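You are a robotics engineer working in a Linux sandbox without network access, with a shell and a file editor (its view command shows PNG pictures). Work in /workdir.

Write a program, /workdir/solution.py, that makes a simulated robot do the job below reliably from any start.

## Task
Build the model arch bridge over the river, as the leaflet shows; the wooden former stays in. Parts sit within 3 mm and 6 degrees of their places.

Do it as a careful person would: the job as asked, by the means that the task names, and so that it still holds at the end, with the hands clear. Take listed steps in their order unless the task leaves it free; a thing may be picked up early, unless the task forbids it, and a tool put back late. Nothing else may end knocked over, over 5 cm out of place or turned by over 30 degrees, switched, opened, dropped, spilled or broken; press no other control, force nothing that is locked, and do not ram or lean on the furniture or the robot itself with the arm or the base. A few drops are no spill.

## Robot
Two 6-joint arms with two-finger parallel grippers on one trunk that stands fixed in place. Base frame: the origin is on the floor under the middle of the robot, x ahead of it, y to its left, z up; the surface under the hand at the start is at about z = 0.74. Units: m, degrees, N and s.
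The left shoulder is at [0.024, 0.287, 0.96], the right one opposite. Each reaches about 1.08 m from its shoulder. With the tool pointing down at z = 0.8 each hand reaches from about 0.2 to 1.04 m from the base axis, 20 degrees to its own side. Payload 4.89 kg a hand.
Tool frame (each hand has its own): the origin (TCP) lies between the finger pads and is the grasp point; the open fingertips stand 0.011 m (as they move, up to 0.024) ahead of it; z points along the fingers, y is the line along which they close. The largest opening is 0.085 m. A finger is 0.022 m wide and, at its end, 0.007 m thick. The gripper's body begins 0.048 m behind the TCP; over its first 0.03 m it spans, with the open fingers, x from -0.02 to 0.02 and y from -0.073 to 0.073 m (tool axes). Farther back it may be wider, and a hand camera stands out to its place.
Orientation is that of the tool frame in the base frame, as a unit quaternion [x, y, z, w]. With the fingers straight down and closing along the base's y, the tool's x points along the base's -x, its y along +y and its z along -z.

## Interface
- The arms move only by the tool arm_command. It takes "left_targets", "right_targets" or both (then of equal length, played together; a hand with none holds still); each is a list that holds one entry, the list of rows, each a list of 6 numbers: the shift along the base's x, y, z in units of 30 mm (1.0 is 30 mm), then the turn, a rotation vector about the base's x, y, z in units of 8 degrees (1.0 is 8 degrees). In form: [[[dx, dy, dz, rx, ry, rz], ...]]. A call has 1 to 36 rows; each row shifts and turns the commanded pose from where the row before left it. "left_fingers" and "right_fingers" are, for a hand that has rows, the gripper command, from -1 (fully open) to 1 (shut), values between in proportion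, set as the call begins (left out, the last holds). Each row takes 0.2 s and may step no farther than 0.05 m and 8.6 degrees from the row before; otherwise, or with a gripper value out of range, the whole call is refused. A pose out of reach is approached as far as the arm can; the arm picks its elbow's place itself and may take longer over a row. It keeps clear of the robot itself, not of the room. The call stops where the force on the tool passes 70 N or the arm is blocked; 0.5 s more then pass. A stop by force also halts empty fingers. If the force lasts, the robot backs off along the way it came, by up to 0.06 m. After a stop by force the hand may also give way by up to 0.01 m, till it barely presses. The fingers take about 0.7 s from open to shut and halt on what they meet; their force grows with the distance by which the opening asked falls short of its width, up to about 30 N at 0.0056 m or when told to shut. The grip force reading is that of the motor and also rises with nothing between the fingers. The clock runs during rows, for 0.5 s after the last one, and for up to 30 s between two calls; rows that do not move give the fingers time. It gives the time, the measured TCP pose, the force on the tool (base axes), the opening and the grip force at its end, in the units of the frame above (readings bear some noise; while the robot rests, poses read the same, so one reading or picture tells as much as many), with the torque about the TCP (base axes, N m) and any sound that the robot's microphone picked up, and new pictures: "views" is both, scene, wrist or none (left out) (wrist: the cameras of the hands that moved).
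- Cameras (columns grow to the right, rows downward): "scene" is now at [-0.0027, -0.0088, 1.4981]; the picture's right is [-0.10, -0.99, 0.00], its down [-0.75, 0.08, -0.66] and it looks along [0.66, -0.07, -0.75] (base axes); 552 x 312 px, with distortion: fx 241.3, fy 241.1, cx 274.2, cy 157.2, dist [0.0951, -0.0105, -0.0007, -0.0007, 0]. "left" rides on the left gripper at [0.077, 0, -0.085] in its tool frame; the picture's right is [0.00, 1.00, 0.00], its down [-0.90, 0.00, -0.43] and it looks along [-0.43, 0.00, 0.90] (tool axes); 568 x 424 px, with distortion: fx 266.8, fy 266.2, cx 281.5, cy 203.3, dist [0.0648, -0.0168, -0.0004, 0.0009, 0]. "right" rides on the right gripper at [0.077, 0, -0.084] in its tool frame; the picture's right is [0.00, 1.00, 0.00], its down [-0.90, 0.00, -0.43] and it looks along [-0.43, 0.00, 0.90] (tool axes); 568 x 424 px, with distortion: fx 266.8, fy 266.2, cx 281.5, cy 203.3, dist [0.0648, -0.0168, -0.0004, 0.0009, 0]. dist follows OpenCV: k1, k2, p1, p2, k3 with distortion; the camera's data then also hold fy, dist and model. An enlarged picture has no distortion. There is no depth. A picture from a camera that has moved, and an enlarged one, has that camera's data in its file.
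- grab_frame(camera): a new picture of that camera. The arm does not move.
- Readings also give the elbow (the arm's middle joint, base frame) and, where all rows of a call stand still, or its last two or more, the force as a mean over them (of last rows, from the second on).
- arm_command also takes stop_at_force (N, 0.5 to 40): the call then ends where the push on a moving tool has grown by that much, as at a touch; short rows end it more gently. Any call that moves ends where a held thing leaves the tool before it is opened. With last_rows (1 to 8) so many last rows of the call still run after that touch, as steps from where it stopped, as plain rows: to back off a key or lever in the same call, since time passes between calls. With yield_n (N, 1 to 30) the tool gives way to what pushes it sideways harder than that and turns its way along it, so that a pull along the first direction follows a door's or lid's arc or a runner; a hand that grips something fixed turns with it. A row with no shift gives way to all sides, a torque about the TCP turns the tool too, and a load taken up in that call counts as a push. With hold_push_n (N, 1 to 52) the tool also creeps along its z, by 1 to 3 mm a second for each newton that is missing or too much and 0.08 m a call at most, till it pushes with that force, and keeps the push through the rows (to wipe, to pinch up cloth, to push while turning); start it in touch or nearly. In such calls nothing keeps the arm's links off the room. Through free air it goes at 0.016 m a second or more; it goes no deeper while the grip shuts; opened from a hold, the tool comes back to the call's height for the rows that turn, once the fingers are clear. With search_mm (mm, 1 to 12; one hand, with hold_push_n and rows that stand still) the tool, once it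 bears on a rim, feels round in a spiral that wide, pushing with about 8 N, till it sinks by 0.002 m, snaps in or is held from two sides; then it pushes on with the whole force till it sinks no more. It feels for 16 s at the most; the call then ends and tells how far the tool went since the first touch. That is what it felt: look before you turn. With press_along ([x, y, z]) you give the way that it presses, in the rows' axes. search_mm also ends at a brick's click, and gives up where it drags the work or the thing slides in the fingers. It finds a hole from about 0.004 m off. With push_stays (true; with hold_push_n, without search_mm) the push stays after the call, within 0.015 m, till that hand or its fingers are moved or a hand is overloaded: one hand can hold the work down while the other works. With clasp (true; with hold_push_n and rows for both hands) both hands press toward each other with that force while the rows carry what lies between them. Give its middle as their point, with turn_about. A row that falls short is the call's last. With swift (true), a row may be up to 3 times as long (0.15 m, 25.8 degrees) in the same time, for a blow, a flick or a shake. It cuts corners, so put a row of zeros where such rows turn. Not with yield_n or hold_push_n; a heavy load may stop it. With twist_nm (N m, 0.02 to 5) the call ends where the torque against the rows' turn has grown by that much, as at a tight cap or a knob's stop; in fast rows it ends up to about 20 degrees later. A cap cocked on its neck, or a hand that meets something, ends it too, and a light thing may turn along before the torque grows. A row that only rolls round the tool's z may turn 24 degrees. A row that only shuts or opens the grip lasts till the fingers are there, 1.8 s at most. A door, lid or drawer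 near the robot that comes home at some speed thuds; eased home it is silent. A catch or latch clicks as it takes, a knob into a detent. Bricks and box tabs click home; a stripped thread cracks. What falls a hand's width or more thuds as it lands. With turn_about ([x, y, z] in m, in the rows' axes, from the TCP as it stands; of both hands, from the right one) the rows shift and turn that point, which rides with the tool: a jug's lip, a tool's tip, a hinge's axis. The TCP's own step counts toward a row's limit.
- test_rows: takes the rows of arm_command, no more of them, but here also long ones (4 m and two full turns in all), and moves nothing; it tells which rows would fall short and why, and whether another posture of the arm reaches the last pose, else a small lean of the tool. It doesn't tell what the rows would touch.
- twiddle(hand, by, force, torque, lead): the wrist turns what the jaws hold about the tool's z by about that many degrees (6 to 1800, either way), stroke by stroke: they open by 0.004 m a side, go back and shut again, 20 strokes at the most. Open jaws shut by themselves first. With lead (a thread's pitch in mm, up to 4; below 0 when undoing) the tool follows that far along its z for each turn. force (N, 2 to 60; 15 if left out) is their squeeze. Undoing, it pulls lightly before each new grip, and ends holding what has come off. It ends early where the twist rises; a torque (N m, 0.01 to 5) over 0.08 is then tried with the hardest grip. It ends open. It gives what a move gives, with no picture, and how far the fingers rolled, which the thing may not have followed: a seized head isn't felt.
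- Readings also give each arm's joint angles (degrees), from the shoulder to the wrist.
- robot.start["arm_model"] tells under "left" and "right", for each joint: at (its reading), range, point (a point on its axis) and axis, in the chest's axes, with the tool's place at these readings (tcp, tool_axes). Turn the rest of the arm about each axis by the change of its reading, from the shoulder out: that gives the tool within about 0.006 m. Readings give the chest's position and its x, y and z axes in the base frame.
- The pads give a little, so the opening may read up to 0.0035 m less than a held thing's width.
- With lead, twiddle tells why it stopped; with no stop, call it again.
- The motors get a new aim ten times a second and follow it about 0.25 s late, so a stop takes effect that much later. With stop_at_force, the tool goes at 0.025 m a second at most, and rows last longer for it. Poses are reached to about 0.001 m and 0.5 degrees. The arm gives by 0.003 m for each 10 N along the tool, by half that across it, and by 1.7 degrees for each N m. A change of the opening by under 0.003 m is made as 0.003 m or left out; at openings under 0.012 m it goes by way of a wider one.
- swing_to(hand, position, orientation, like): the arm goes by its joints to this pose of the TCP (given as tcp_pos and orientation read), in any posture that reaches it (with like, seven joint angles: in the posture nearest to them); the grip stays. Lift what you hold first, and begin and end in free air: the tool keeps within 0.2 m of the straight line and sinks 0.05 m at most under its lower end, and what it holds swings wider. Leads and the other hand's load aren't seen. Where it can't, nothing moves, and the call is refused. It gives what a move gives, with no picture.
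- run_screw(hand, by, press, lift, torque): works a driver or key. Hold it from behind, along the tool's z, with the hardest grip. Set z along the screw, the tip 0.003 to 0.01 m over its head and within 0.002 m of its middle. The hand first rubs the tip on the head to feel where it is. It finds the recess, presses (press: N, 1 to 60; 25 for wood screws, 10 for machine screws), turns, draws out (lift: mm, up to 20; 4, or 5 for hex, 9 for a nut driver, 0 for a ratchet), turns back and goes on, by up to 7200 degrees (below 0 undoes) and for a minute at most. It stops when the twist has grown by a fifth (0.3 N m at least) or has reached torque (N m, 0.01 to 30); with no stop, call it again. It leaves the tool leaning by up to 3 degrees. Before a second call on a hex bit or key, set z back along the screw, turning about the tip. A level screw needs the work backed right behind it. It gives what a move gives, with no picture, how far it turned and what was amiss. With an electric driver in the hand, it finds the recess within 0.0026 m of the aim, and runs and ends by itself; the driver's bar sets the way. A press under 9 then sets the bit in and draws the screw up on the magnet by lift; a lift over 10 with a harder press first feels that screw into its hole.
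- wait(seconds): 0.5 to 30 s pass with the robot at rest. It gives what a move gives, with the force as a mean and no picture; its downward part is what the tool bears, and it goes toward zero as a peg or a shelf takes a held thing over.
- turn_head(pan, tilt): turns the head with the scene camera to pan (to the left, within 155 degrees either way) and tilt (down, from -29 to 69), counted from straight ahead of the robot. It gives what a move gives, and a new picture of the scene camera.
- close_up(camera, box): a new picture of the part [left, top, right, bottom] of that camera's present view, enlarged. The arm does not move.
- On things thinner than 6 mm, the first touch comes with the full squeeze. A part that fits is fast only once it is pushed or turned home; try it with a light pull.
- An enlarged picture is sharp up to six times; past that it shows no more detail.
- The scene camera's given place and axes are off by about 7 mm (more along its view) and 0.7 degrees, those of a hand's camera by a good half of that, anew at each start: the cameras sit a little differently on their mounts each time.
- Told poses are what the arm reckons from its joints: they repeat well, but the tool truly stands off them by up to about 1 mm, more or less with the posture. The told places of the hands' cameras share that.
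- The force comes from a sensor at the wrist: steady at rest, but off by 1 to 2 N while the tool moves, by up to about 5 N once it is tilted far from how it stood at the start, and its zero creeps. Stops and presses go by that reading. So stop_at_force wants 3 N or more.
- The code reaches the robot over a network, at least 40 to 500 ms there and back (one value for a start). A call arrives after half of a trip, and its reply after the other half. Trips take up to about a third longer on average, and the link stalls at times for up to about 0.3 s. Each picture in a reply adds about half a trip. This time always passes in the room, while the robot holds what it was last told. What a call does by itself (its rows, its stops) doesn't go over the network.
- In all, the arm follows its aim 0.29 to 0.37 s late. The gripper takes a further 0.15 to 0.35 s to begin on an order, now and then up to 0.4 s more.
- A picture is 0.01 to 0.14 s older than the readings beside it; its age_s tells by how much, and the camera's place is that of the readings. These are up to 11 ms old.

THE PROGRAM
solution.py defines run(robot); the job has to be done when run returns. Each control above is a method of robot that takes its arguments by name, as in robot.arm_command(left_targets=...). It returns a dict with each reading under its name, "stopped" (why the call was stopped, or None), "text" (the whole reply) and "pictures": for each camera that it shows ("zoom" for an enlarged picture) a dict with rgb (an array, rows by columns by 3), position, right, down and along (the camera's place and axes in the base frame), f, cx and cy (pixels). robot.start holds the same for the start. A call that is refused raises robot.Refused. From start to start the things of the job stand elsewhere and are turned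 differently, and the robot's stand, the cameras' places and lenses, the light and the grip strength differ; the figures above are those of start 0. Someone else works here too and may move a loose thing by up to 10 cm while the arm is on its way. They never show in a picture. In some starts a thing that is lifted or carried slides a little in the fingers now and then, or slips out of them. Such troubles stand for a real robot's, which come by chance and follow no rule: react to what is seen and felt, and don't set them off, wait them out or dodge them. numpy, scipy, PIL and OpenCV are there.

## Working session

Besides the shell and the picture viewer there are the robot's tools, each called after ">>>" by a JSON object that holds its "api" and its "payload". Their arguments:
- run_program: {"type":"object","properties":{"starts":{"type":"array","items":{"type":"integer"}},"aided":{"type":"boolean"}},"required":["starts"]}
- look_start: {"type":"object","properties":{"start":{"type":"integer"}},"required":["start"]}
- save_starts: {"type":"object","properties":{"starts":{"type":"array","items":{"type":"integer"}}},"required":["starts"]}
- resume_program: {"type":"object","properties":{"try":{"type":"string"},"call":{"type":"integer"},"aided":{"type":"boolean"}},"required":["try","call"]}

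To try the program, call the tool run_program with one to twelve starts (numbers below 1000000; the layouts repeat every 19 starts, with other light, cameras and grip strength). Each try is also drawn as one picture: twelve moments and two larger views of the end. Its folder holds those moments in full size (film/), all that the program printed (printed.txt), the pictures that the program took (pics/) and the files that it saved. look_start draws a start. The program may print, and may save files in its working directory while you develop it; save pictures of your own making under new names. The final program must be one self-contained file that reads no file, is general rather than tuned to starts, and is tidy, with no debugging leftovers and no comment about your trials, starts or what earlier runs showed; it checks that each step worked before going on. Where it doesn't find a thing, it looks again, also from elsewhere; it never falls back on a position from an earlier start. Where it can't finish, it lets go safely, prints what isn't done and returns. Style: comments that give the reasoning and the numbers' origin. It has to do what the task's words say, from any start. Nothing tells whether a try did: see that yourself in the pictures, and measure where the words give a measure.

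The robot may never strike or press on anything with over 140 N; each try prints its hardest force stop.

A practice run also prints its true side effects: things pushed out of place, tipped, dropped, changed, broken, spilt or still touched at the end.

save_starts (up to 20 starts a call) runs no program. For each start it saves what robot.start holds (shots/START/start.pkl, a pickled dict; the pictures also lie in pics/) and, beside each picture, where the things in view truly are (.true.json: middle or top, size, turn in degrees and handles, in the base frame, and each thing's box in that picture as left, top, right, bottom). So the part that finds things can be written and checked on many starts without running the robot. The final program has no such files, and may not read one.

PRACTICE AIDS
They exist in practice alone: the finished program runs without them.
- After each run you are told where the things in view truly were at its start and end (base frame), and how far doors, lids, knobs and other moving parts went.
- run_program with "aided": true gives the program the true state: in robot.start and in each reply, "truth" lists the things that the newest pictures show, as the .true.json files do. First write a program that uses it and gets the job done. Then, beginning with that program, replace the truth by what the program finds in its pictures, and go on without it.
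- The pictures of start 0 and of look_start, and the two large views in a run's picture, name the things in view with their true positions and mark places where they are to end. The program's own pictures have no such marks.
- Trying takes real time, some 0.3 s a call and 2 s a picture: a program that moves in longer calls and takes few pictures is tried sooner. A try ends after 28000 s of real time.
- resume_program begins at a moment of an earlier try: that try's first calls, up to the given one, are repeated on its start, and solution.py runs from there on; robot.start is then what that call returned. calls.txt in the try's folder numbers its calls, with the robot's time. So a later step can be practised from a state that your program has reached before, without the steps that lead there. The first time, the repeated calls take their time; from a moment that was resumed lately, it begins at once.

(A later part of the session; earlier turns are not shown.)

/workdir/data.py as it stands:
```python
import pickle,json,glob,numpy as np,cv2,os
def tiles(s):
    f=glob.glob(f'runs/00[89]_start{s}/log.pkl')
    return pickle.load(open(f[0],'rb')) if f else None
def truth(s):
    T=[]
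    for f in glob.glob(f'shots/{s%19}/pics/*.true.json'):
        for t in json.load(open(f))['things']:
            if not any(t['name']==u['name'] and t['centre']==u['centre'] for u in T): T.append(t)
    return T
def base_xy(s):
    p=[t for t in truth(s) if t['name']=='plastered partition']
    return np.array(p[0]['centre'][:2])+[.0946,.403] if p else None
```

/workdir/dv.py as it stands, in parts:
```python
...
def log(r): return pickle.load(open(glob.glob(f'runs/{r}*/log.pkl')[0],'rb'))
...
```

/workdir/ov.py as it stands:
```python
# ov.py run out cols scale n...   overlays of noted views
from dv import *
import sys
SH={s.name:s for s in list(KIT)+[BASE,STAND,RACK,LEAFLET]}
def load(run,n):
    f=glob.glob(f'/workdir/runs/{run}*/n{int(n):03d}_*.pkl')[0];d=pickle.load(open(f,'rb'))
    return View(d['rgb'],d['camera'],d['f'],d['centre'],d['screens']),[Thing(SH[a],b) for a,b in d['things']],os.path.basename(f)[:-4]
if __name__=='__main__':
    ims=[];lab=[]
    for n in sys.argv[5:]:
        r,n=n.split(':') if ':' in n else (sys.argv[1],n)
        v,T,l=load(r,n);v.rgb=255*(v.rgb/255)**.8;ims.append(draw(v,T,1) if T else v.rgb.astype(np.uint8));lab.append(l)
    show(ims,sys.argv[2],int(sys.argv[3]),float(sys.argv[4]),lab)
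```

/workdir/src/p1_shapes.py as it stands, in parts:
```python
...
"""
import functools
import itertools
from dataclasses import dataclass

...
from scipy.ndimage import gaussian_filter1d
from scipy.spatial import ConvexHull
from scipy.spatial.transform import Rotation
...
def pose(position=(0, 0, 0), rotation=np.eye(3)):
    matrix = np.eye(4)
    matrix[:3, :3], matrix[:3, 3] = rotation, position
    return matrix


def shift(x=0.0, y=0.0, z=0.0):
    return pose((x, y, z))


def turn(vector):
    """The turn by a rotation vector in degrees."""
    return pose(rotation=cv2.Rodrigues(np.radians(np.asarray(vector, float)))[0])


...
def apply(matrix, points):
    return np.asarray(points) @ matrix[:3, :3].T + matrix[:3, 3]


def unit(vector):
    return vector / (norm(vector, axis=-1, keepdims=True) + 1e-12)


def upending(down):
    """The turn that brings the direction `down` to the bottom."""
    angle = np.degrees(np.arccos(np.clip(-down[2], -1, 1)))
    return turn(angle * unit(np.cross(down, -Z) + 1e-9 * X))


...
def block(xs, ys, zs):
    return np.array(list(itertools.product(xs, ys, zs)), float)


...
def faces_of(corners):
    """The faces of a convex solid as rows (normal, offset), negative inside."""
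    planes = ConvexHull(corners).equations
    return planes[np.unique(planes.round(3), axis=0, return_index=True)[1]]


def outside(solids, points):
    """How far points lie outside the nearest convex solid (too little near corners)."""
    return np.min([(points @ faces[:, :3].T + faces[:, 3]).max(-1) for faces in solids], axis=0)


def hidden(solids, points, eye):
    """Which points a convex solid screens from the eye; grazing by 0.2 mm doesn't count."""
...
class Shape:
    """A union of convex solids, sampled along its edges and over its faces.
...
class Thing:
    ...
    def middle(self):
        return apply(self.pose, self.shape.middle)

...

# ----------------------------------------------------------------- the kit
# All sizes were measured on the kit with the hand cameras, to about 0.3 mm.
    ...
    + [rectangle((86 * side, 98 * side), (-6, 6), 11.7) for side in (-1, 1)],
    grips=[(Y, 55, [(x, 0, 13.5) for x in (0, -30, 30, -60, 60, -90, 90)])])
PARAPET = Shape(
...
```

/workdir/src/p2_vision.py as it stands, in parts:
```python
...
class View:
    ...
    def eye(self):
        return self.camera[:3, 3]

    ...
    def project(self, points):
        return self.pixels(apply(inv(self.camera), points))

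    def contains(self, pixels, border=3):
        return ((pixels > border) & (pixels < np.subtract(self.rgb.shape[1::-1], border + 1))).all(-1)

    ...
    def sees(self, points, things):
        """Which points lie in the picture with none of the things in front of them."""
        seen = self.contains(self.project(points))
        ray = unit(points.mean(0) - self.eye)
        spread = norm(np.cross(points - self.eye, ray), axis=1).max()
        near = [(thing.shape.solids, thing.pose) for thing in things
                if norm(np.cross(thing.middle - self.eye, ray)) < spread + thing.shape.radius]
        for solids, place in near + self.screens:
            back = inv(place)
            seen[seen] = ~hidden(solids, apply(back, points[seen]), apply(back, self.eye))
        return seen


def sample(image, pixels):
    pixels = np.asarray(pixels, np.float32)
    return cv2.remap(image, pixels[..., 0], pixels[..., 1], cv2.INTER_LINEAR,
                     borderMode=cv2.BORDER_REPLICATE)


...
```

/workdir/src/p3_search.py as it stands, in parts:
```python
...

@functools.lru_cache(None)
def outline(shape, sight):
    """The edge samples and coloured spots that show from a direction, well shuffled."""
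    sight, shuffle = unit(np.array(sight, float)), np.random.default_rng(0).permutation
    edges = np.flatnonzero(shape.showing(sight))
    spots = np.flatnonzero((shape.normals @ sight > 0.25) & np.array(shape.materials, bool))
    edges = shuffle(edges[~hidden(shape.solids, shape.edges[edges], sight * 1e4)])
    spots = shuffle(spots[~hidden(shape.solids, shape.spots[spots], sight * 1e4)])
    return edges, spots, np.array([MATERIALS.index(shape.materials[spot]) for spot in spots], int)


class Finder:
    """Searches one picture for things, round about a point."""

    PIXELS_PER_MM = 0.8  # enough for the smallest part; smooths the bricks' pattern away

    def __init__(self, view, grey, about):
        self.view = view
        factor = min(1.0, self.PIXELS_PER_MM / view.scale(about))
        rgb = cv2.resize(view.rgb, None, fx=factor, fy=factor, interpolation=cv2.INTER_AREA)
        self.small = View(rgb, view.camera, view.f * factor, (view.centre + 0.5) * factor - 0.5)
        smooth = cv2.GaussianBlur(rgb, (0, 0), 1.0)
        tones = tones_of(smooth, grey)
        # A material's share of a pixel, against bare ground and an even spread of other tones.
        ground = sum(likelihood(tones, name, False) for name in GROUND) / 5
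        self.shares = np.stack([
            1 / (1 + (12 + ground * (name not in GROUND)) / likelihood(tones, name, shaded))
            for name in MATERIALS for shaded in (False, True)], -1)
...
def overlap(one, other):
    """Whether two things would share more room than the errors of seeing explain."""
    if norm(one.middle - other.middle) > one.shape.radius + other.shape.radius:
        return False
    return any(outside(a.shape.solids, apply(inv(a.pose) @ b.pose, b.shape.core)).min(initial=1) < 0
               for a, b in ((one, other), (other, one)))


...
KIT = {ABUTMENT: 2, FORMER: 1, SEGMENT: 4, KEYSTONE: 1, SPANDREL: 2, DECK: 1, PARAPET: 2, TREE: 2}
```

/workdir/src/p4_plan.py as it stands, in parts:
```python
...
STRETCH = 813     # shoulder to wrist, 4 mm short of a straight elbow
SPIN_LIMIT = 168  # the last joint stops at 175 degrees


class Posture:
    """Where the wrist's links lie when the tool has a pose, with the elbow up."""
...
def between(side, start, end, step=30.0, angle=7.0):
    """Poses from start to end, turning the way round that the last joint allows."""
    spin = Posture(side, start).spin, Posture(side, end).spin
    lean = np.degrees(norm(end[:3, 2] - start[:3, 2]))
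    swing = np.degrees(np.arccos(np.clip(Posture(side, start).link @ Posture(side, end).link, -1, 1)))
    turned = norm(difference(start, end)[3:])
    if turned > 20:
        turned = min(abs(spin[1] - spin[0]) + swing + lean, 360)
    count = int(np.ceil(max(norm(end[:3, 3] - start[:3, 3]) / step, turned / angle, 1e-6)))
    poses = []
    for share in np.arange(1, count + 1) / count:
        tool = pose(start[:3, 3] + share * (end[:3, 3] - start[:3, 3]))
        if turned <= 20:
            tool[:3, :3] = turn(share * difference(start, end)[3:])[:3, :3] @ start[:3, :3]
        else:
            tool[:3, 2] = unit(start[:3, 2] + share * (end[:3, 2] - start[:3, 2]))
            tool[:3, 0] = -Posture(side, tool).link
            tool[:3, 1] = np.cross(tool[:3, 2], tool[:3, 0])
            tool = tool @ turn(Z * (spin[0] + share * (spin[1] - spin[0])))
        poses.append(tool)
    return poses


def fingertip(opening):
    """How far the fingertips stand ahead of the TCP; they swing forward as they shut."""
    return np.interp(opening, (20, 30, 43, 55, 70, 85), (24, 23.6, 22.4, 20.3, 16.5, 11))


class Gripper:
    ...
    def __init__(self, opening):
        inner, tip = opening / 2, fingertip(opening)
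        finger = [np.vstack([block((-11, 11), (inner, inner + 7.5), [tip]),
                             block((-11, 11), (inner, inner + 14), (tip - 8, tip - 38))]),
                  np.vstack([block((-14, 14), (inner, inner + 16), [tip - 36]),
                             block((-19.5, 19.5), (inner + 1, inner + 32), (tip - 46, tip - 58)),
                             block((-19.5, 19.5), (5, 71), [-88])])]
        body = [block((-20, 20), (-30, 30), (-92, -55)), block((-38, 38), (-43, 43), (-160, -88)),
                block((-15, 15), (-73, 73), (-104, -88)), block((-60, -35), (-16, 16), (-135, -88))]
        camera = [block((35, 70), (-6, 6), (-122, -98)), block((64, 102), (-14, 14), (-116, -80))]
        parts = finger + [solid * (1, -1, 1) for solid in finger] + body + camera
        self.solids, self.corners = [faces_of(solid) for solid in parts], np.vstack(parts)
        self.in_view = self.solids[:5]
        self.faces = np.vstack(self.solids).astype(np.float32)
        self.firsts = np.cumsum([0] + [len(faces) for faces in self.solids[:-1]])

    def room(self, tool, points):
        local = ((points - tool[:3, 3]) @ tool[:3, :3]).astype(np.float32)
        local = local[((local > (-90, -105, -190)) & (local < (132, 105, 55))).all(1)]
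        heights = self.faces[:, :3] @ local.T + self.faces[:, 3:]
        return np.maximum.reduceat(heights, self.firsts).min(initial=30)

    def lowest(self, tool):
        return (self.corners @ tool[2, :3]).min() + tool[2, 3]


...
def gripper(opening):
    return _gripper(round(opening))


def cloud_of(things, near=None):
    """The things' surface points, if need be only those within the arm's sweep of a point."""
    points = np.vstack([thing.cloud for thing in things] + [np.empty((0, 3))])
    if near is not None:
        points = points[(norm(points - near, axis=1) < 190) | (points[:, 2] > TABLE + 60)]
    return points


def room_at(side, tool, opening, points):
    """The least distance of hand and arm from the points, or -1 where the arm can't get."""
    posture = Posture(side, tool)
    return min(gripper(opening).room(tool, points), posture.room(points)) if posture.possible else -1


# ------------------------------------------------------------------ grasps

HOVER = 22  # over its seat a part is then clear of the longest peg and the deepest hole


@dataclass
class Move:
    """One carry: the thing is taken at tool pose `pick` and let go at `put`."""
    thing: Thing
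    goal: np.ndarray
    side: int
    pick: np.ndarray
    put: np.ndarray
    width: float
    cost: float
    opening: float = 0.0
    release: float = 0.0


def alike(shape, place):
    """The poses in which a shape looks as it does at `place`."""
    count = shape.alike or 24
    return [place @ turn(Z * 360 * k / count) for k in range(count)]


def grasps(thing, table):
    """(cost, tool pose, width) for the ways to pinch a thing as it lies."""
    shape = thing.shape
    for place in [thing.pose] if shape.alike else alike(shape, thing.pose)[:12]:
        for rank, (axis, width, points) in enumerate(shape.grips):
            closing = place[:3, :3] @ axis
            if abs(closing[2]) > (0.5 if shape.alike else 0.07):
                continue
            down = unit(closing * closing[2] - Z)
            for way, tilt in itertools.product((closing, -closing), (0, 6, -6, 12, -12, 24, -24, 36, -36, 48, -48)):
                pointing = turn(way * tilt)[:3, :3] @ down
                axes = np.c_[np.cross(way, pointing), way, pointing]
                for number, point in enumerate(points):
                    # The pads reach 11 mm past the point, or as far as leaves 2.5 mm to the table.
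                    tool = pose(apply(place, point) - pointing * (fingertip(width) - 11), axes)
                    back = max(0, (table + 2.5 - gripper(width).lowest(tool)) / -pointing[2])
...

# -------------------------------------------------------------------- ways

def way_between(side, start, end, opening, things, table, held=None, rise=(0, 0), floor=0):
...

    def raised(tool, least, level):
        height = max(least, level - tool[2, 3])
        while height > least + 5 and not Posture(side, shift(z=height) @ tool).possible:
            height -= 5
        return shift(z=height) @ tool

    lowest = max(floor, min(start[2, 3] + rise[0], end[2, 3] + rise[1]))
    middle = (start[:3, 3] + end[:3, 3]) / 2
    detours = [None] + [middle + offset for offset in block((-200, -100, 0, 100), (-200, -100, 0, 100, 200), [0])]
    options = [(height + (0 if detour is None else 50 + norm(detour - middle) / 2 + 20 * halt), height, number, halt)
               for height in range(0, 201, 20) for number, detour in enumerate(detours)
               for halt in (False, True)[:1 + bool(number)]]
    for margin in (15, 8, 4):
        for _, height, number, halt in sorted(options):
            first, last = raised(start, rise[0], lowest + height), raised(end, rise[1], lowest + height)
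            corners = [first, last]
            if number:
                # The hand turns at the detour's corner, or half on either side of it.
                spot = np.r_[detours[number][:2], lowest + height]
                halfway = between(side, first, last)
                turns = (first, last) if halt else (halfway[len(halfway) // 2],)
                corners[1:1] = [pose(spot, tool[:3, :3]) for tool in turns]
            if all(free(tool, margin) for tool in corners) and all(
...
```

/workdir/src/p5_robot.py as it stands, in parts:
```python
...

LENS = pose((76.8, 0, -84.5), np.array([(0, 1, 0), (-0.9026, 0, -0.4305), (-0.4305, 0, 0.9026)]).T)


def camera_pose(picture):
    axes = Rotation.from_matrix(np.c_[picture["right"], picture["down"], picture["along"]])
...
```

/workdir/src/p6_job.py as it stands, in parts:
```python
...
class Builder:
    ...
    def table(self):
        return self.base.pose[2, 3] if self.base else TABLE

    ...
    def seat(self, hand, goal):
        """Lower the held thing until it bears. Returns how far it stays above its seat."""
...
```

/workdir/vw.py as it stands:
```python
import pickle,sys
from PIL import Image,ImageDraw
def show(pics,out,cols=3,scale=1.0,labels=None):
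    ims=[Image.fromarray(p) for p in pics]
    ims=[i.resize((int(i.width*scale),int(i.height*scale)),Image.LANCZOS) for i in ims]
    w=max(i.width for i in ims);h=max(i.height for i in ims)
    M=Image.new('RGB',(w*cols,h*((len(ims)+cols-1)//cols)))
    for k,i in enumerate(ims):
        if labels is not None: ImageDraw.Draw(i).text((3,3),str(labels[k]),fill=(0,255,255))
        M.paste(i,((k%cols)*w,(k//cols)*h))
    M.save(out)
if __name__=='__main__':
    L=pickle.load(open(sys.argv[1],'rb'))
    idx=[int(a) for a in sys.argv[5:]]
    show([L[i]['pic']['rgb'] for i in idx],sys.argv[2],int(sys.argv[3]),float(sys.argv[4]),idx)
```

View /workdir/v/o.png

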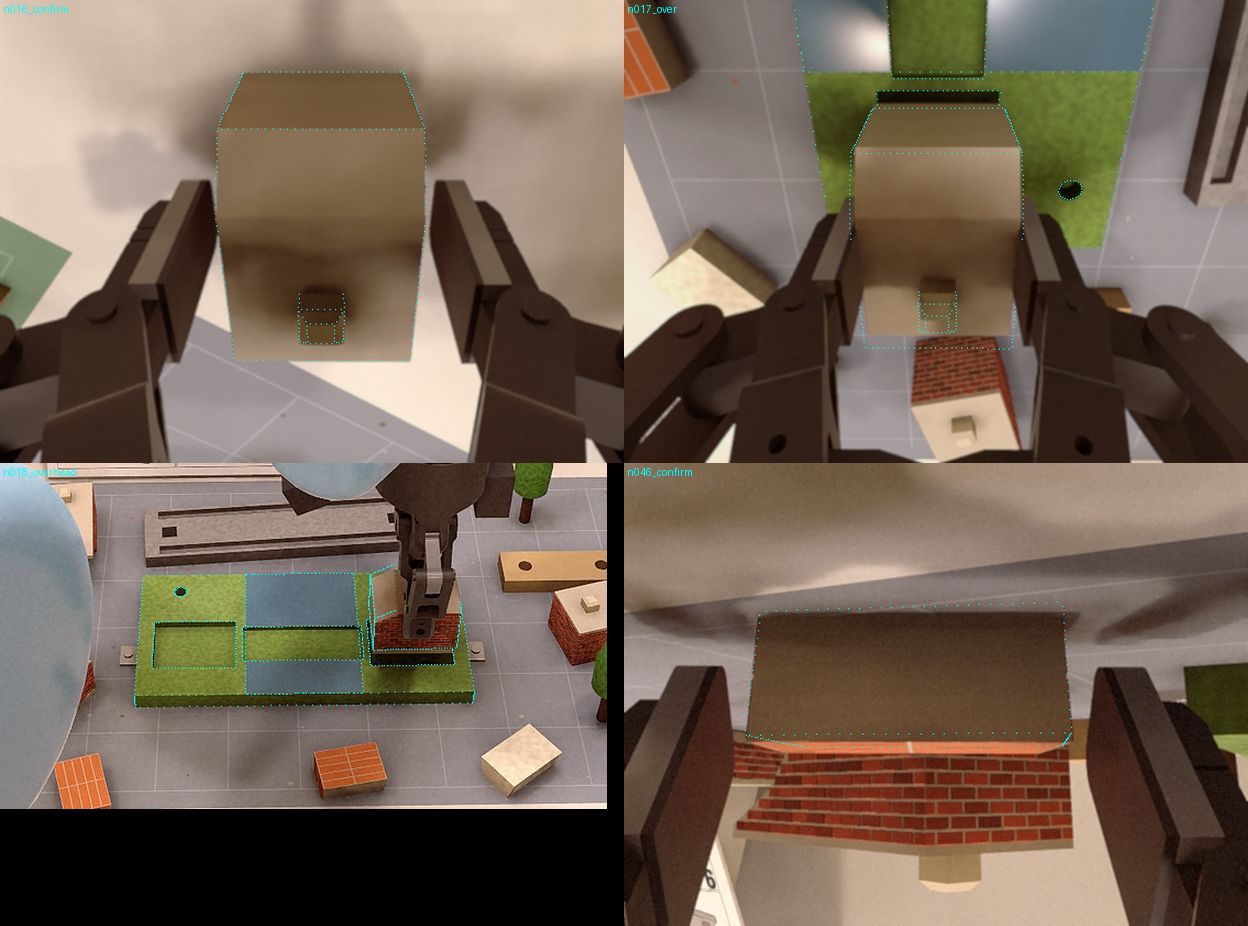

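```bash
cd /workdir
python3 ov.py 012_start0 v/o.png 4 0.56 80 81 82 84 85 87 013_start3:85 013_start3:90; cat dv.py | head -70; cat t13.py
```

```text
import os;os.environ['OMP_NUM_THREADS']='1';os.environ['OPENBLAS_NUM_THREADS']='1'
import glob,time,pickle
exec(''.join(open(f).read() for f in sorted(glob.glob('/workdir/src/p*.py'))));note=lambda *a:None
from data import tiles,truth,base_xy
from vw import show
np.set_printoptions(precision=2,suppress=True,linewidth=170)
KIND={'brick abutment':ABUTMENT,'curved brick spandrel':SPANDREL,'wooden arch former':FORMER,'brick arch segment':SEGMENT,'keystone':KEYSTONE,'road deck':DECK,'parapet wall':PARAPET,'model poplar tree':TREE}
def true_things(s):
    return [Thing(KIND[t['name']],shift(t['centre'][0]*1000,t['centre'][1]*1000,740)@turn(Z*t['yaw'])) for t in truth(s) if t['name'] in KIND]
BASES={1:(655.6,-30),3:(705.6,20),17:(705.6,120)}
def true_base(s):
    b=BASES[s] if s in BASES else base_xy(s)*1000
    return Thing(BASE,shift(*b,740)@turn(Z*90))
def as_view(p):
    C=np.c_[p['right'],p['down'],p['along']];u,_,vt=np.linalg.svd(C)
    rgb=p['rgb']
    if 'dist' in p:
        K=np.array([[p['f'],0,p['cx']],[0,p['fy'],p['cy']],[0,0,1]]);K2=K.copy();K2[1,1]=p['f']
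        rgb=cv2.undistort(rgb,K,np.array(p['dist']),None,K2)
    return View(rgb,pose(np.array(p['position'])*1000,u@vt),p['f'],(p['cx'],p['cy']))
def scene_view(s): return stitched([as_view(e['pic']) for e in tiles(s)[1:]])
def draw(view,things,k=1,col=(0,255,255),im=None,crop=False,others=()):
    if im is None: im=cv2.resize(view.rgb.clip(0,255).astype(np.uint8),None,fx=k,fy=k,interpolation=cv2.INTER_CUBIC)
    U=[]
    for t in things:
        P=apply(t.pose,t.shape.edges[t.shape.showing(apply(inv(t.pose),view.eye)-t.shape.edges)]);P=P[view.sees(P,list(things)+list(others))]
        u=((view.project(P)+.5)*k-.5).round().astype(int);U.append(u)
        for a in u:
            if k>=2: cv2.circle(im,tuple(a),1,col,-1)
            else: im[a[1],a[0]]=col
    if crop:
        U=np.vstack(U);a=(U.min(0)-20).clip(0);b=U.max(0)+20;im=im[a[1]:b[1],a[0]:b[0]]
    return im
def hand_view(e,mount=np.zeros(6)):
    v=as_view(e['pic']);v.told=v.camera.copy();v.told[:3,3]=e['p']*1000+e['R']@[76.8,0,-84.5];v.camera=v.told@nudge(mount);v.tool=pose(e['p']*1000,e['R']);return v
def log(r): return pickle.load(open(glob.glob(f'runs/{r}*/log.pkl')[0],'rb'))
LEAF={}
def fixtures(s):
    if not LEAF: LEAF.update(pickle.load(open('/workdir/leaf.pkl','rb')))
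    B=true_base(s)
    return [B,Thing(STAND,B.pose@shift(-207.3,-77.3)),Thing(RACK,B.pose@shift(-445.5,24.3)),Thing(LEAFLET,B.pose@LEAF.get(s,shift(0,-200)))]
from dv import *
import sys
for s in map(int,sys.argv[1:]):
    fx=fixtures(s);loose=true_things(s);built=[];B=fx[0].pose;o=[];t0=time.time();tw=0
    for shape,seats in STEPS:
        seats=[B@x for x in seats]
        while seats:
            best=None
            for t in [t for t in loose if t.shape is shape]:
                m=best_move(t,seats,[u for u in loose+built+fx if u is not t],740,limit=best.cost if best else np.inf)
                best=m or best
            if not best:
                t=[t for t in loose if t.shape is shape][0];g=seats[0];o.append(f'{shape.name[:4].upper()}:NONE')
            else:
                t,g=best.thing,best.goal;tl=lambda T:round(np.degrees(np.arccos(min(1,-T[2,2]))))
                t1=time.time();w=way_between(best.side,best.pick,shift(z=HOVER)@best.put,best.width,[u for u in loose+built+fx if u is not t],740,Thing(shape,inv(best.pick)@t.pose),rise=(25,5));tw+=time.time()-t1
                if best.cost>9 or w is None or len(w)>3: o.append(f"{shape.name[:4]}:{'LR'[best.side<0]}{best.cost:.0f}/t{tl(best.pick)},{tl(best.put)}/o{best.opening-best.width:.0f},{best.release-best.width:.0f}/w{len(w) if w else 'NONE'}")
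            loose.remove(t);built.append(Thing(shape,g));seats=[x for x in seats if x is not g]
    print(s,f'{time.time()-t0:.0f}s ({tw:.0f})',' '.join(o),flush=True)
```

View /workdir/v/o.png

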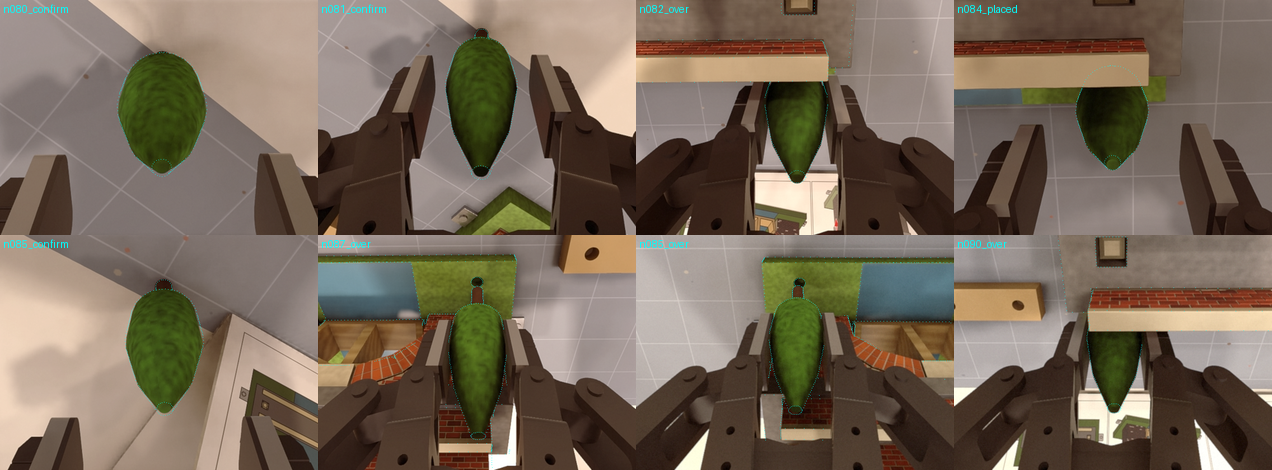

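```bash
cd /workdir && cp -r src v/src_012 && python3 - <<'E'
p='src/p1_shapes.py';s=open(p).read()
s=s.replace('''# ----------------------------------------------------------------- the kit''','''@functools.lru_cache(None)
def rests(shape):
    """The poses in which a shape can lie on a level top, the upright one first."""
    poses = [np.eye(4)]
    for *down, offset in faces_of(shape.corners):
        if down[2] < -0.999 or not (shape.alike or 0 < np.arctan2(down[1], down[0]) < 0.2):
            continue
        rest = upending(np.array(down))
        weight = apply(rest, shape.core.mean(0))
        rest = shift(-weight[0], -weight[1], -offset) @ rest
        corners = apply(rest, shape.corners)
        margin = -ConvexHull(corners[corners[:, 2] < 0.05, :2]).equations[:, 2].max()
        # What tips over at under 5 degrees doesn't stay so after a fall.
        if margin > np.tan(np.radians(5)) * (weight[2] - offset):
            poses.append(rest)
    return poses


def rest_of(thing):
    """The number of the rest that is nearest to the way a thing lies."""
    up = thing.pose[2, :3]
    if not thing.shape.alike:
        up = np.array([-norm(up[:2]), 0, up[2]])
    return int(np.argmax([rest[2, :3] @ up for rest in rests(thing.shape)]))


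# ----------------------------------------------------------------- the kit''')
s=s.replace('''    grips=[(Y, 55, [(x, 0, 13.5) for x in (0, -30, 30, -60, 60, -90, 90)])])''','''    grips=[(Y, 55, [(x, 0, 11.7) for x in (0, -30, 30, -60, 60, -90, 90)]),
           (Z, 11.7, [(x, y, 5.85) for x in (0, -60, 60) for y in (-22, 22)])])''')
open(p,'w').write(s)
E
cat > t15.py <<'E'
from dv import *
for sh in KIT:
    print(sh.name, sh.core.mean(0), [(-r[2,:3]).round(2).tolist() for r in rests(sh)])
E
python3 t15.py
```

```text
abutment [ 0.32 -0.   19.95] [[-0.0, -0.0, -1.0], [-1.0, -0.0, -0.0], [-0.29, -0.0, 0.96], [-0.0, -1.0, -0.0], [-0.0, 1.0, -0.0], [1.0, -0.0, -0.0]]Traceback (most recent call last):
  File "/workdir/t15.py", line 3, in <module>
    print(sh.name, sh.core.mean(0), [(-r[2,:3]).round(2).tolist() for r in rests(sh)])
                                                                           ~~~~~^^^^
  File "<string>", line 236, in rests
  File "scipy/spatial/_qhull.pyx", line 2492, in scipy.spatial._qhull.ConvexHull.__init__
  File "scipy/spatial/_qhull.pyx", line 356, in scipy.spatial._qhull._Qhull.__init__
scipy.spatial._qhull.QhullError: QH6214 qhull input error: not enough points(2) to construct initial simplex (need 3)

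While executing:  | qhull i Qt
Options selected for Qhull 2020.2.r 2020/08/31:
  run-id 213616895  incidence  Qtriangulate  _pre-merge  _zero-centrum
  _maxoutside  0
```

```bash
cd /workdir && python3 - <<'E'
p='src/p1_shapes.py';s=open(p).read()
s=s.replace("unit(np.cross(down, -Z) + 1e-9 * X)","unit(np.cross(down, -Z) + 1e-7 * X)")
s=s.replace('''def upending(down):''','''def angle_between(one, other):
    return np.degrees(np.arccos(np.clip(one @ other, -1, 1)))


def upending(down):''')
s=s.replace('''    angle = np.degrees(np.arccos(np.clip(-down[2], -1, 1)))
    return turn(angle * unit(''','''    return turn(angle_between(down, -Z) * unit(''')
s=s.replace("[(Y, 55, [(x, 0, 11.7) for","[(Y, 55, [(x, 0, 11.7) for")
s=s.replace("import functools\nimport itertools","import functools\nimport heapq\nimport itertools")
s=s.replace("from scipy.spatial import ConvexHull","from scipy.spatial import ConvexHull, KDTree")
open(p,'w').write(s)

p='src/p4_plan.py';s=open(p).read()
a=s.index("# ------------------------------------------------------------------ grasps");b=s.index("# -------------------------------------------------------------------- ways")
new='''# ------------------------------------------------------------------ grasps

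HOVER = 22  # over its seat a part is then 12 mm clear of the longest peg and the deepest hole
TILTS = (0, 6, -6, 12, -12, 24, -24, 36, -36, 45, -45, 54, -54)


@dataclass(eq=False)
class Grasp:
    tool: np.ndarray  # where the fingers shut; None for a thing that is held already
    grip: np.ndarray  # the thing's pose in the tool's frame, once the pads have squared it
    width: float
    cost: float = 0.0


@dataclass(order=True)
class Move:
    """One carry. The fingers come in at `opening` and leave at `release`."""
    cost: float
    side: int = field(compare=False)
    thing: Thing = field(compare=False)
    grasp: Grasp = field(compare=False)
    opening: float = field(compare=False)
    goal: np.ndarray = field(compare=False)
    put: np.ndarray = field(compare=False)
    release: float = field(compare=False)


def alike(shape, place):
    """The poses in which a shape looks as it does at `place`."""
    count = shape.alike or 24
    return [place @ turn(Z * 360 * k / count) for k in range(count)]


def lean_cost(tool):
    """A tilted tool costs, and so does a camera that sees the table at a slant."""
    tilt, slant = (angle_between(-tool[..., 2, :3], axis) for axis in (Z, LENS[:3, 2]))
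    return np.where(tilt < 61, (tilt / 20) ** 2 + ((slant - 40).clip(0) / 10) ** 2, np.inf)


def raised(tool, height):
    """The tool drawn upward along the faces of its pads."""
    return shift(*height * unit(Z - tool[2, 1] * tool[:3, 1])) @ tool


def cover(thing, tool, width):
    """The share of the last 22 mm of the worse pad that would bear on the thing."""
    pad = block(np.linspace(-9, 9, 5), [width / 2 - 2.5], fingertip(width) - np.linspace(1, 21, 9))
    local = inv(thing.pose) @ tool
    return min(np.mean(outside(thing.shape.solids, apply(local, pad * (1, side, 1))) < 0) for side in (1, -1))


def grasps(thing, table):
    """The ways to pinch a thing as it lies."""
    shape, found = thing.shape, []
    for place in [thing.pose] if shape.alike else alike(shape, thing.pose)[:12]:
        for rank, (axis, width, points) in enumerate(shape.grips):
            closing = place[:3, :3] @ axis
            if abs(closing[2]) > (0.6 if shape.alike else 0.14):
                continue
            # The pads right a thin thing that they meet askew by up to 3 mm.
            rolls = [roll for roll in (0, 8, -8, 16, -16) if width * abs(np.radians(roll)) < 3.2]
            for way, tilt, point in itertools.product((closing, -closing), TILTS, points):
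                pointing = turn(way * tilt)[:3, :3] @ unit(closing * closing[2] - Z)
                # The pads reach 11 mm past the point, or as far as leaves 2.5 mm to the table.
                spot = pose(apply(place, point), np.c_[np.cross(way, pointing), way, pointing])
                for roll, short in itertools.product(rolls, (0, 3)):
                    back = shift(z=11 - fingertip(width))
                    square, tool = spot @ back, spot @ turn(X * roll) @ back
                    lift = shift(z=max(0, table + 2.5 - gripper(width).lowest(tool)))
                    square, tool = (lift @ each @ shift(z=-short) for each in (square, tool))
                    share = cover(thing, square, width)
                    if share > 0.15:
                        cost = (10 * rank + 1.5 * ((points.index(point) + 1) // 2) + abs(roll) + short / 2
                                + 10 * max(0, 0.4 - share) + lean_cost(tool))
                        found.append(Grasp(tool, inv(square) @ thing.pose, width, float(cost)))
    return found


def finger_room(side, tool, width, points, lift):
    """(cost, opening) for going down to a tool pose or up from it; None if it's too tight."""
    if not Posture(side, raised(tool, lift)).possible or room_at(side, tool, width, points) < 1.2:
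        return None
    options = []
    for extra, cost in ((14, 0), (9, 1.5), (6, 4)):
        room = min(room_at(side, raised(tool, height), width + extra, points) for height in (0, 14, 30, lift))
        if room > 1.5:
            options.append((cost + 2.5 * max(0, 7 - room), width + extra))
        if room > 7:
            break
    stretched = max(0, Posture(side, tool).stretch - 780) / 5
    return (min(options)[0] + stretched, min(options)[1]) if options else None


def lift_over(thing, grasp):
    """How far over a grasp the fingers stand 12 mm clear of the thing's top."""
    return max(30, thing.corners[:, 2].max() + 12 - gripper(grasp.width).lowest(grasp.tool))


def pick_room(thing, others):
    """A function that gives finger_room for a side and a grasp of the thing."""
    points, own = cloud_of(others, thing.middle), thing.cloud

    @functools.lru_cache(None)
    def room(side, grasp):
        if grasp.tool is None:
            return 0, grasp.width
        if Posture(side, grasp.tool).possible and gripper(grasp.width + 9).room(grasp.tool, own) > 2:
            return finger_room(side, grasp.tool, grasp.width, points, lift_over(thing, grasp))
        return None

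    return room


def moves(thing, options, goals, others, table, sides):
    """The carries that take a thing to a goal by one of the grasps, the cheapest first.

    goals are (cost, pose) and sides are (cost, side).
    """
    places = [(cost, goal, place) for cost, goal in goals for place in alike(thing.shape, goal)]
    if not places or not options:
        return
    puts = np.array([place for *_, place in places]) @ inv([grasp.grip for grasp in options])[:, None]
    costs = (lean_cost(puts) + np.where(abs(puts[..., 2, 1]) < 0.3, 0, np.inf)
             + np.add.outer([grasp.cost for grasp in options], [cost for cost, *_ in places]))
    costs = costs[..., None] + [cost for cost, _ in sides]
    order = np.argsort(costs, axis=None)[:np.isfinite(costs).sum()]
    room_to_pick, clouds, ready = pick_room(thing, others), {}, []
    for which, where, hand in zip(*np.unravel_index(order, costs.shape)):
        cost, grasp, put = costs[which, where, hand], options[which], puts[which, where]
        goal, side = places[where][1], sides[hand][1]
        while ready and ready[0].cost <= cost:
            yield heapq.heappop(ready)
        pick = room_to_pick(side, grasp)
        if not pick or gripper(grasp.width).lowest(put) < table + 2:
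            continue
        if id(goal) not in clouds:
            clouds[id(goal)] = cloud_of(others, goal[:3, 3])
        leave = finger_room(side, put, grasp.width, clouds[id(goal)], HOVER + 25)
        if leave:
            # The hand's camera should see the seat.
            blind = screened(goal[None, :3, 3] + 12 * Z, (put @ LENS)[:3, 3] + HOVER * Z, others)[0]
            heapq.heappush(ready, Move(cost + pick[0] + leave[0] + 6 * blind,
                                       side, thing, grasp, pick[1], goal, put, leave[1]))
    yield from sorted(ready)


@functools.lru_cache(None)
def turns_needed(shape):
    """For each rest, how many carries it takes one hand to stand the shape up.

    A carry turns it about the line between the pads, by 104 degrees at the most.
    """
    downs = [-rest[2, :3] for rest in rests(shape)]
    turns = [0] + [np.inf] * (len(downs) - 1)
    for _, (i, one), (j, other) in itertools.product(range(4), enumerate(downs), enumerate(downs)):
        if angle_between(one, other) < 104 and any(
                max(abs(axis @ one), abs(axis @ other)) < 0.25 for axis, *_ in shape.grips):
            turns[i] = min(turns[i], turns[j] + 1)
    return turns


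def landing(thing, rest):
    """How to set a thing down for a rest. What is over 90 degrees is left to its weight."""
    now, then = thing.pose[2, :3], rest[2, :3]
    short = np.clip(angle_between(now, then) - 90, 0, 14) if thing.shape.alike else 0
    place = rest @ turn(short * unit(np.cross(now, then)))
    return shift(z=-apply(place, thing.shape.corners)[:, 2].min()) @ place


def handovers(thing, others, table, meeting):
    """The ways for one hand to pick a thing up and pass it to the other, the cheapest first.

    Gives (side, grasp, opening, the thing's pose as they meet, the other hand's grasp).
    """
    takes = [grasp for grasp in grasps(Thing(thing.shape, shift(z=table)), table) if grasp.cost < 8]
    room_to_pick, points = pick_room(thing, others), cloud_of(others)
    pairs = [(give, take) for give in grasps(thing, table) for take in takes
             if 75 < angle_between(give.grip[2, :3], take.grip[2, :3]) < 125]
    for give, take in sorted(pairs, key=lambda pair: pair[0].cost + pair[1].cost):
        for side in (1, -1) if thing.middle[1] > 0 else (-1, 1):
            pick = room_to_pick(side, give)
            if not pick or gripper(take.width + 20).room(
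                    inv(take.grip), apply(inv(give.grip), gripper(give.width + 20).shape.cloud)) < 20:
                continue
            # Each hand comes down from its own side.
            one, other = give.grip[2, :3], take.grip[2, :3]
            across, up = side * unit(other - one), -unit(one + other)
            place = pose(rotation=np.array([np.cross(across, up), across, up]))
            corners = apply(place, thing.shape.corners)
            place = shift(*meeting - np.r_[corners.mean(0)[:2], corners[:, 2].min()]) @ place
            for height in (60, 90, 130):
                there = shift(z=height) @ place
                if all(room_at(hand, there @ inv(grasp.grip) @ shift(z=-back), grasp.width + 20, points) > 20
                       and gripper(grasp.width + 20).lowest(there @ inv(grasp.grip)) > table + 20
                       for hand, grasp in ((side, give), (-side, take)) for back in (0, 80)) and not any(
                           overlap(Thing(thing.shape, shift(z=-25) @ there), other) for other in others):
                    yield side, give, pick[1], there, take
                    break


'''
s=s[:a]+new+s[b:]
s=s.replace("""SPIN_LIMIT = 168  # the last joint stops at 175 degrees
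""","""SPIN_LIMIT = 168  # the last joint stops at 175 degrees
LENS = pose((76.8, 0, -84.5), np.array([(0, 1, 0), (-0.9026, 0, -0.4305), (-0.4305, 0, 0.9026)]).T)
""")
s=s.replace("""    swing = np.degrees(np.arccos(np.clip(Posture(side, start).link @ Posture(side, end).link, -1, 1)))
""","""    swing = angle_between(Posture(side, start).link, Posture(side, end).link)
""")
s=s.replace("""        parts = finger + [solid * (1, -1, 1) for solid in finger] + body + camera
        self.solids, self.corners = [faces_of(solid) for solid in parts], np.vstack(parts)
""","""        self.parts = finger + [solid * (1, -1, 1) for solid in finger] + body + camera
        self.solids, self.corners = [faces_of(solid) for solid in self.parts], np.vstack(self.parts)
""")
s=s.replace("""    def room(self, tool, points):
        local""","""    @functools.cached_property
    def shape(self):
        return Shape("hand", self.parts, lambda point, normal: None)

    def room(self, tool, points):
        local""")
s=s.replace("    def raised(tool, least, level):","    def lifted(tool, least, level):").replace("raised(start, rise[0], lowest + height), raised(end,","lifted(start, rise[0], lowest + height), lifted(end,")
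open(p,'w').write(s)

p='src/p1_shapes.py';s=open(p).read()
s=s.replace("from dataclasses import dataclass","from dataclasses import dataclass, field")
s=s.replace('''@functools.lru_cache(None)
def rests(shape):''','''def screened(points, eye, things):
    """Which of the points the things hide from an eye."""
    covered, ray = np.zeros(len(points), bool), unit(points.mean(0) - eye)
    spread = norm(np.cross(points - eye, ray), axis=1).max()
    for thing in things:
        if norm(np.cross(thing.middle - eye, ray)) < spread + thing.shape.radius:
            back = inv(thing.pose)
            covered[~covered] = hidden(thing.shape.solids, apply(back, points[~covered]), apply(back, eye))
    return covered


@functools.lru_cache(None)
def rests(shape):''')
open(p,'w').write(s)

p='src/p2_vision.py';s=open(p).read()
a=s.index("        seen = self.contains(self.project(points))");b=s.index("def sample(")
s=s[:a]+'''        seen = self.contains(self.project(points)) & ~screened(points, self.eye, things)
        for solids, place in self.screens:
            back = inv(place)
            seen[seen] = ~hidden(solids, apply(back, points[seen]), apply(back, self.eye))
        return seen


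'''+s[b:]
open(p,'w').write(s)
p='src/p5_robot.py';s=open(p).read()
s=s.replace('''LENS = pose((76.8, 0, -84.5), np.array([(0, 1, 0), (-0.9026, 0, -0.4305), (-0.4305, 0, 0.9026)]).T)


''','')
open(p,'w').write(s)
E
cat > t15.py <<'E'
from dv import *
for sh in KIT:
    t0=time.time();g=grasps(Thing(sh,shift(500,0,740)),740)
    print(sh.name, len(g), f'{time.time()-t0:.2f}s', sh.core.mean(0), [((-r[2,:3]).round(2)+0).tolist() for r in rests(sh)],turns_needed(sh))
E
python3 t15.py
```

```text
abutment 364 0.07s [ 0.32 -0.   19.95] [[0.0, 0.0, -1.0], [-1.0, 0.0, 0.0], [-0.29, 0.0, 0.96], [0.0, -1.0, 0.0], [0.0, 1.0, 0.0], [1.0, 0.0, 0.0]] [0, 1, 2, 1, 1, 1]
former 208 0.04s [-0.   -0.   27.16] [[0.0, 0.0, -1.0], [-0.99, 0.0, -0.17], [0.0, -1.0, 0.0], [0.0, 0.0, 1.0], [0.0, 1.0, 0.0], [0.99, 0.0, -0.17]] [0, 1, 2, 2, 2, 1]
arch segment 96 0.02s [0.  0.  9.6] [[0.0, 0.0, -1.0], [-0.98, 0.0, -0.21], [0.0, -1.0, 0.0], [0.0, 0.0, 1.0], [0.0, 1.0, 0.0], [0.98, 0.0, -0.21]] [0, 1, 1, 2, 1, 1]
keystone 96 0.02s [0.   0.   9.61] [[0.0, 0.0, -1.0], [-0.98, 0.0, -0.21], [0.0, -1.0, 0.0], [0.0, 0.0, 1.0], [0.0, 1.0, 0.0], [0.98, 0.0, -0.21]] [0, 1, 1, 2, 1, 1]
spandrel 208 0.04s [ 8.26  0.   20.47] [[0.0, 0.0, -1.0], [-0.63, 0.0, -0.78], [-0.14, 0.0, 0.99], [0.0, -1.0, 0.0], [0.0, -0.43, 0.9], [0.0, 0.43, 0.9], [0.0, 1.0, 0.0], [1.0, 0.0, 0.0]] [0, 1, 2, 2, inf, inf, 2, 1]
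deck 238 0.06s [-0.    0.    5.85] [[0.0, 0.0, -1.0], [0.0, -1.0, 0.0], [0.0, 0.0, 1.0], [0.0, 1.0, 0.0]] [0, inf, inf, inf]
parapet 1680 0.25s [0.   0.   7.11] [[0.0, 0.0, -1.0], [0.0, -1.0, 0.0], [0.0, 0.0, 1.0], [0.0, 1.0, 0.0]] [0, inf, inf, inf]
tree 624 0.12s [-0.    0.   51.37] [[0.0, 0.0, -1.0], [0.99, 0.13, -0.05]] [0, 1]
```

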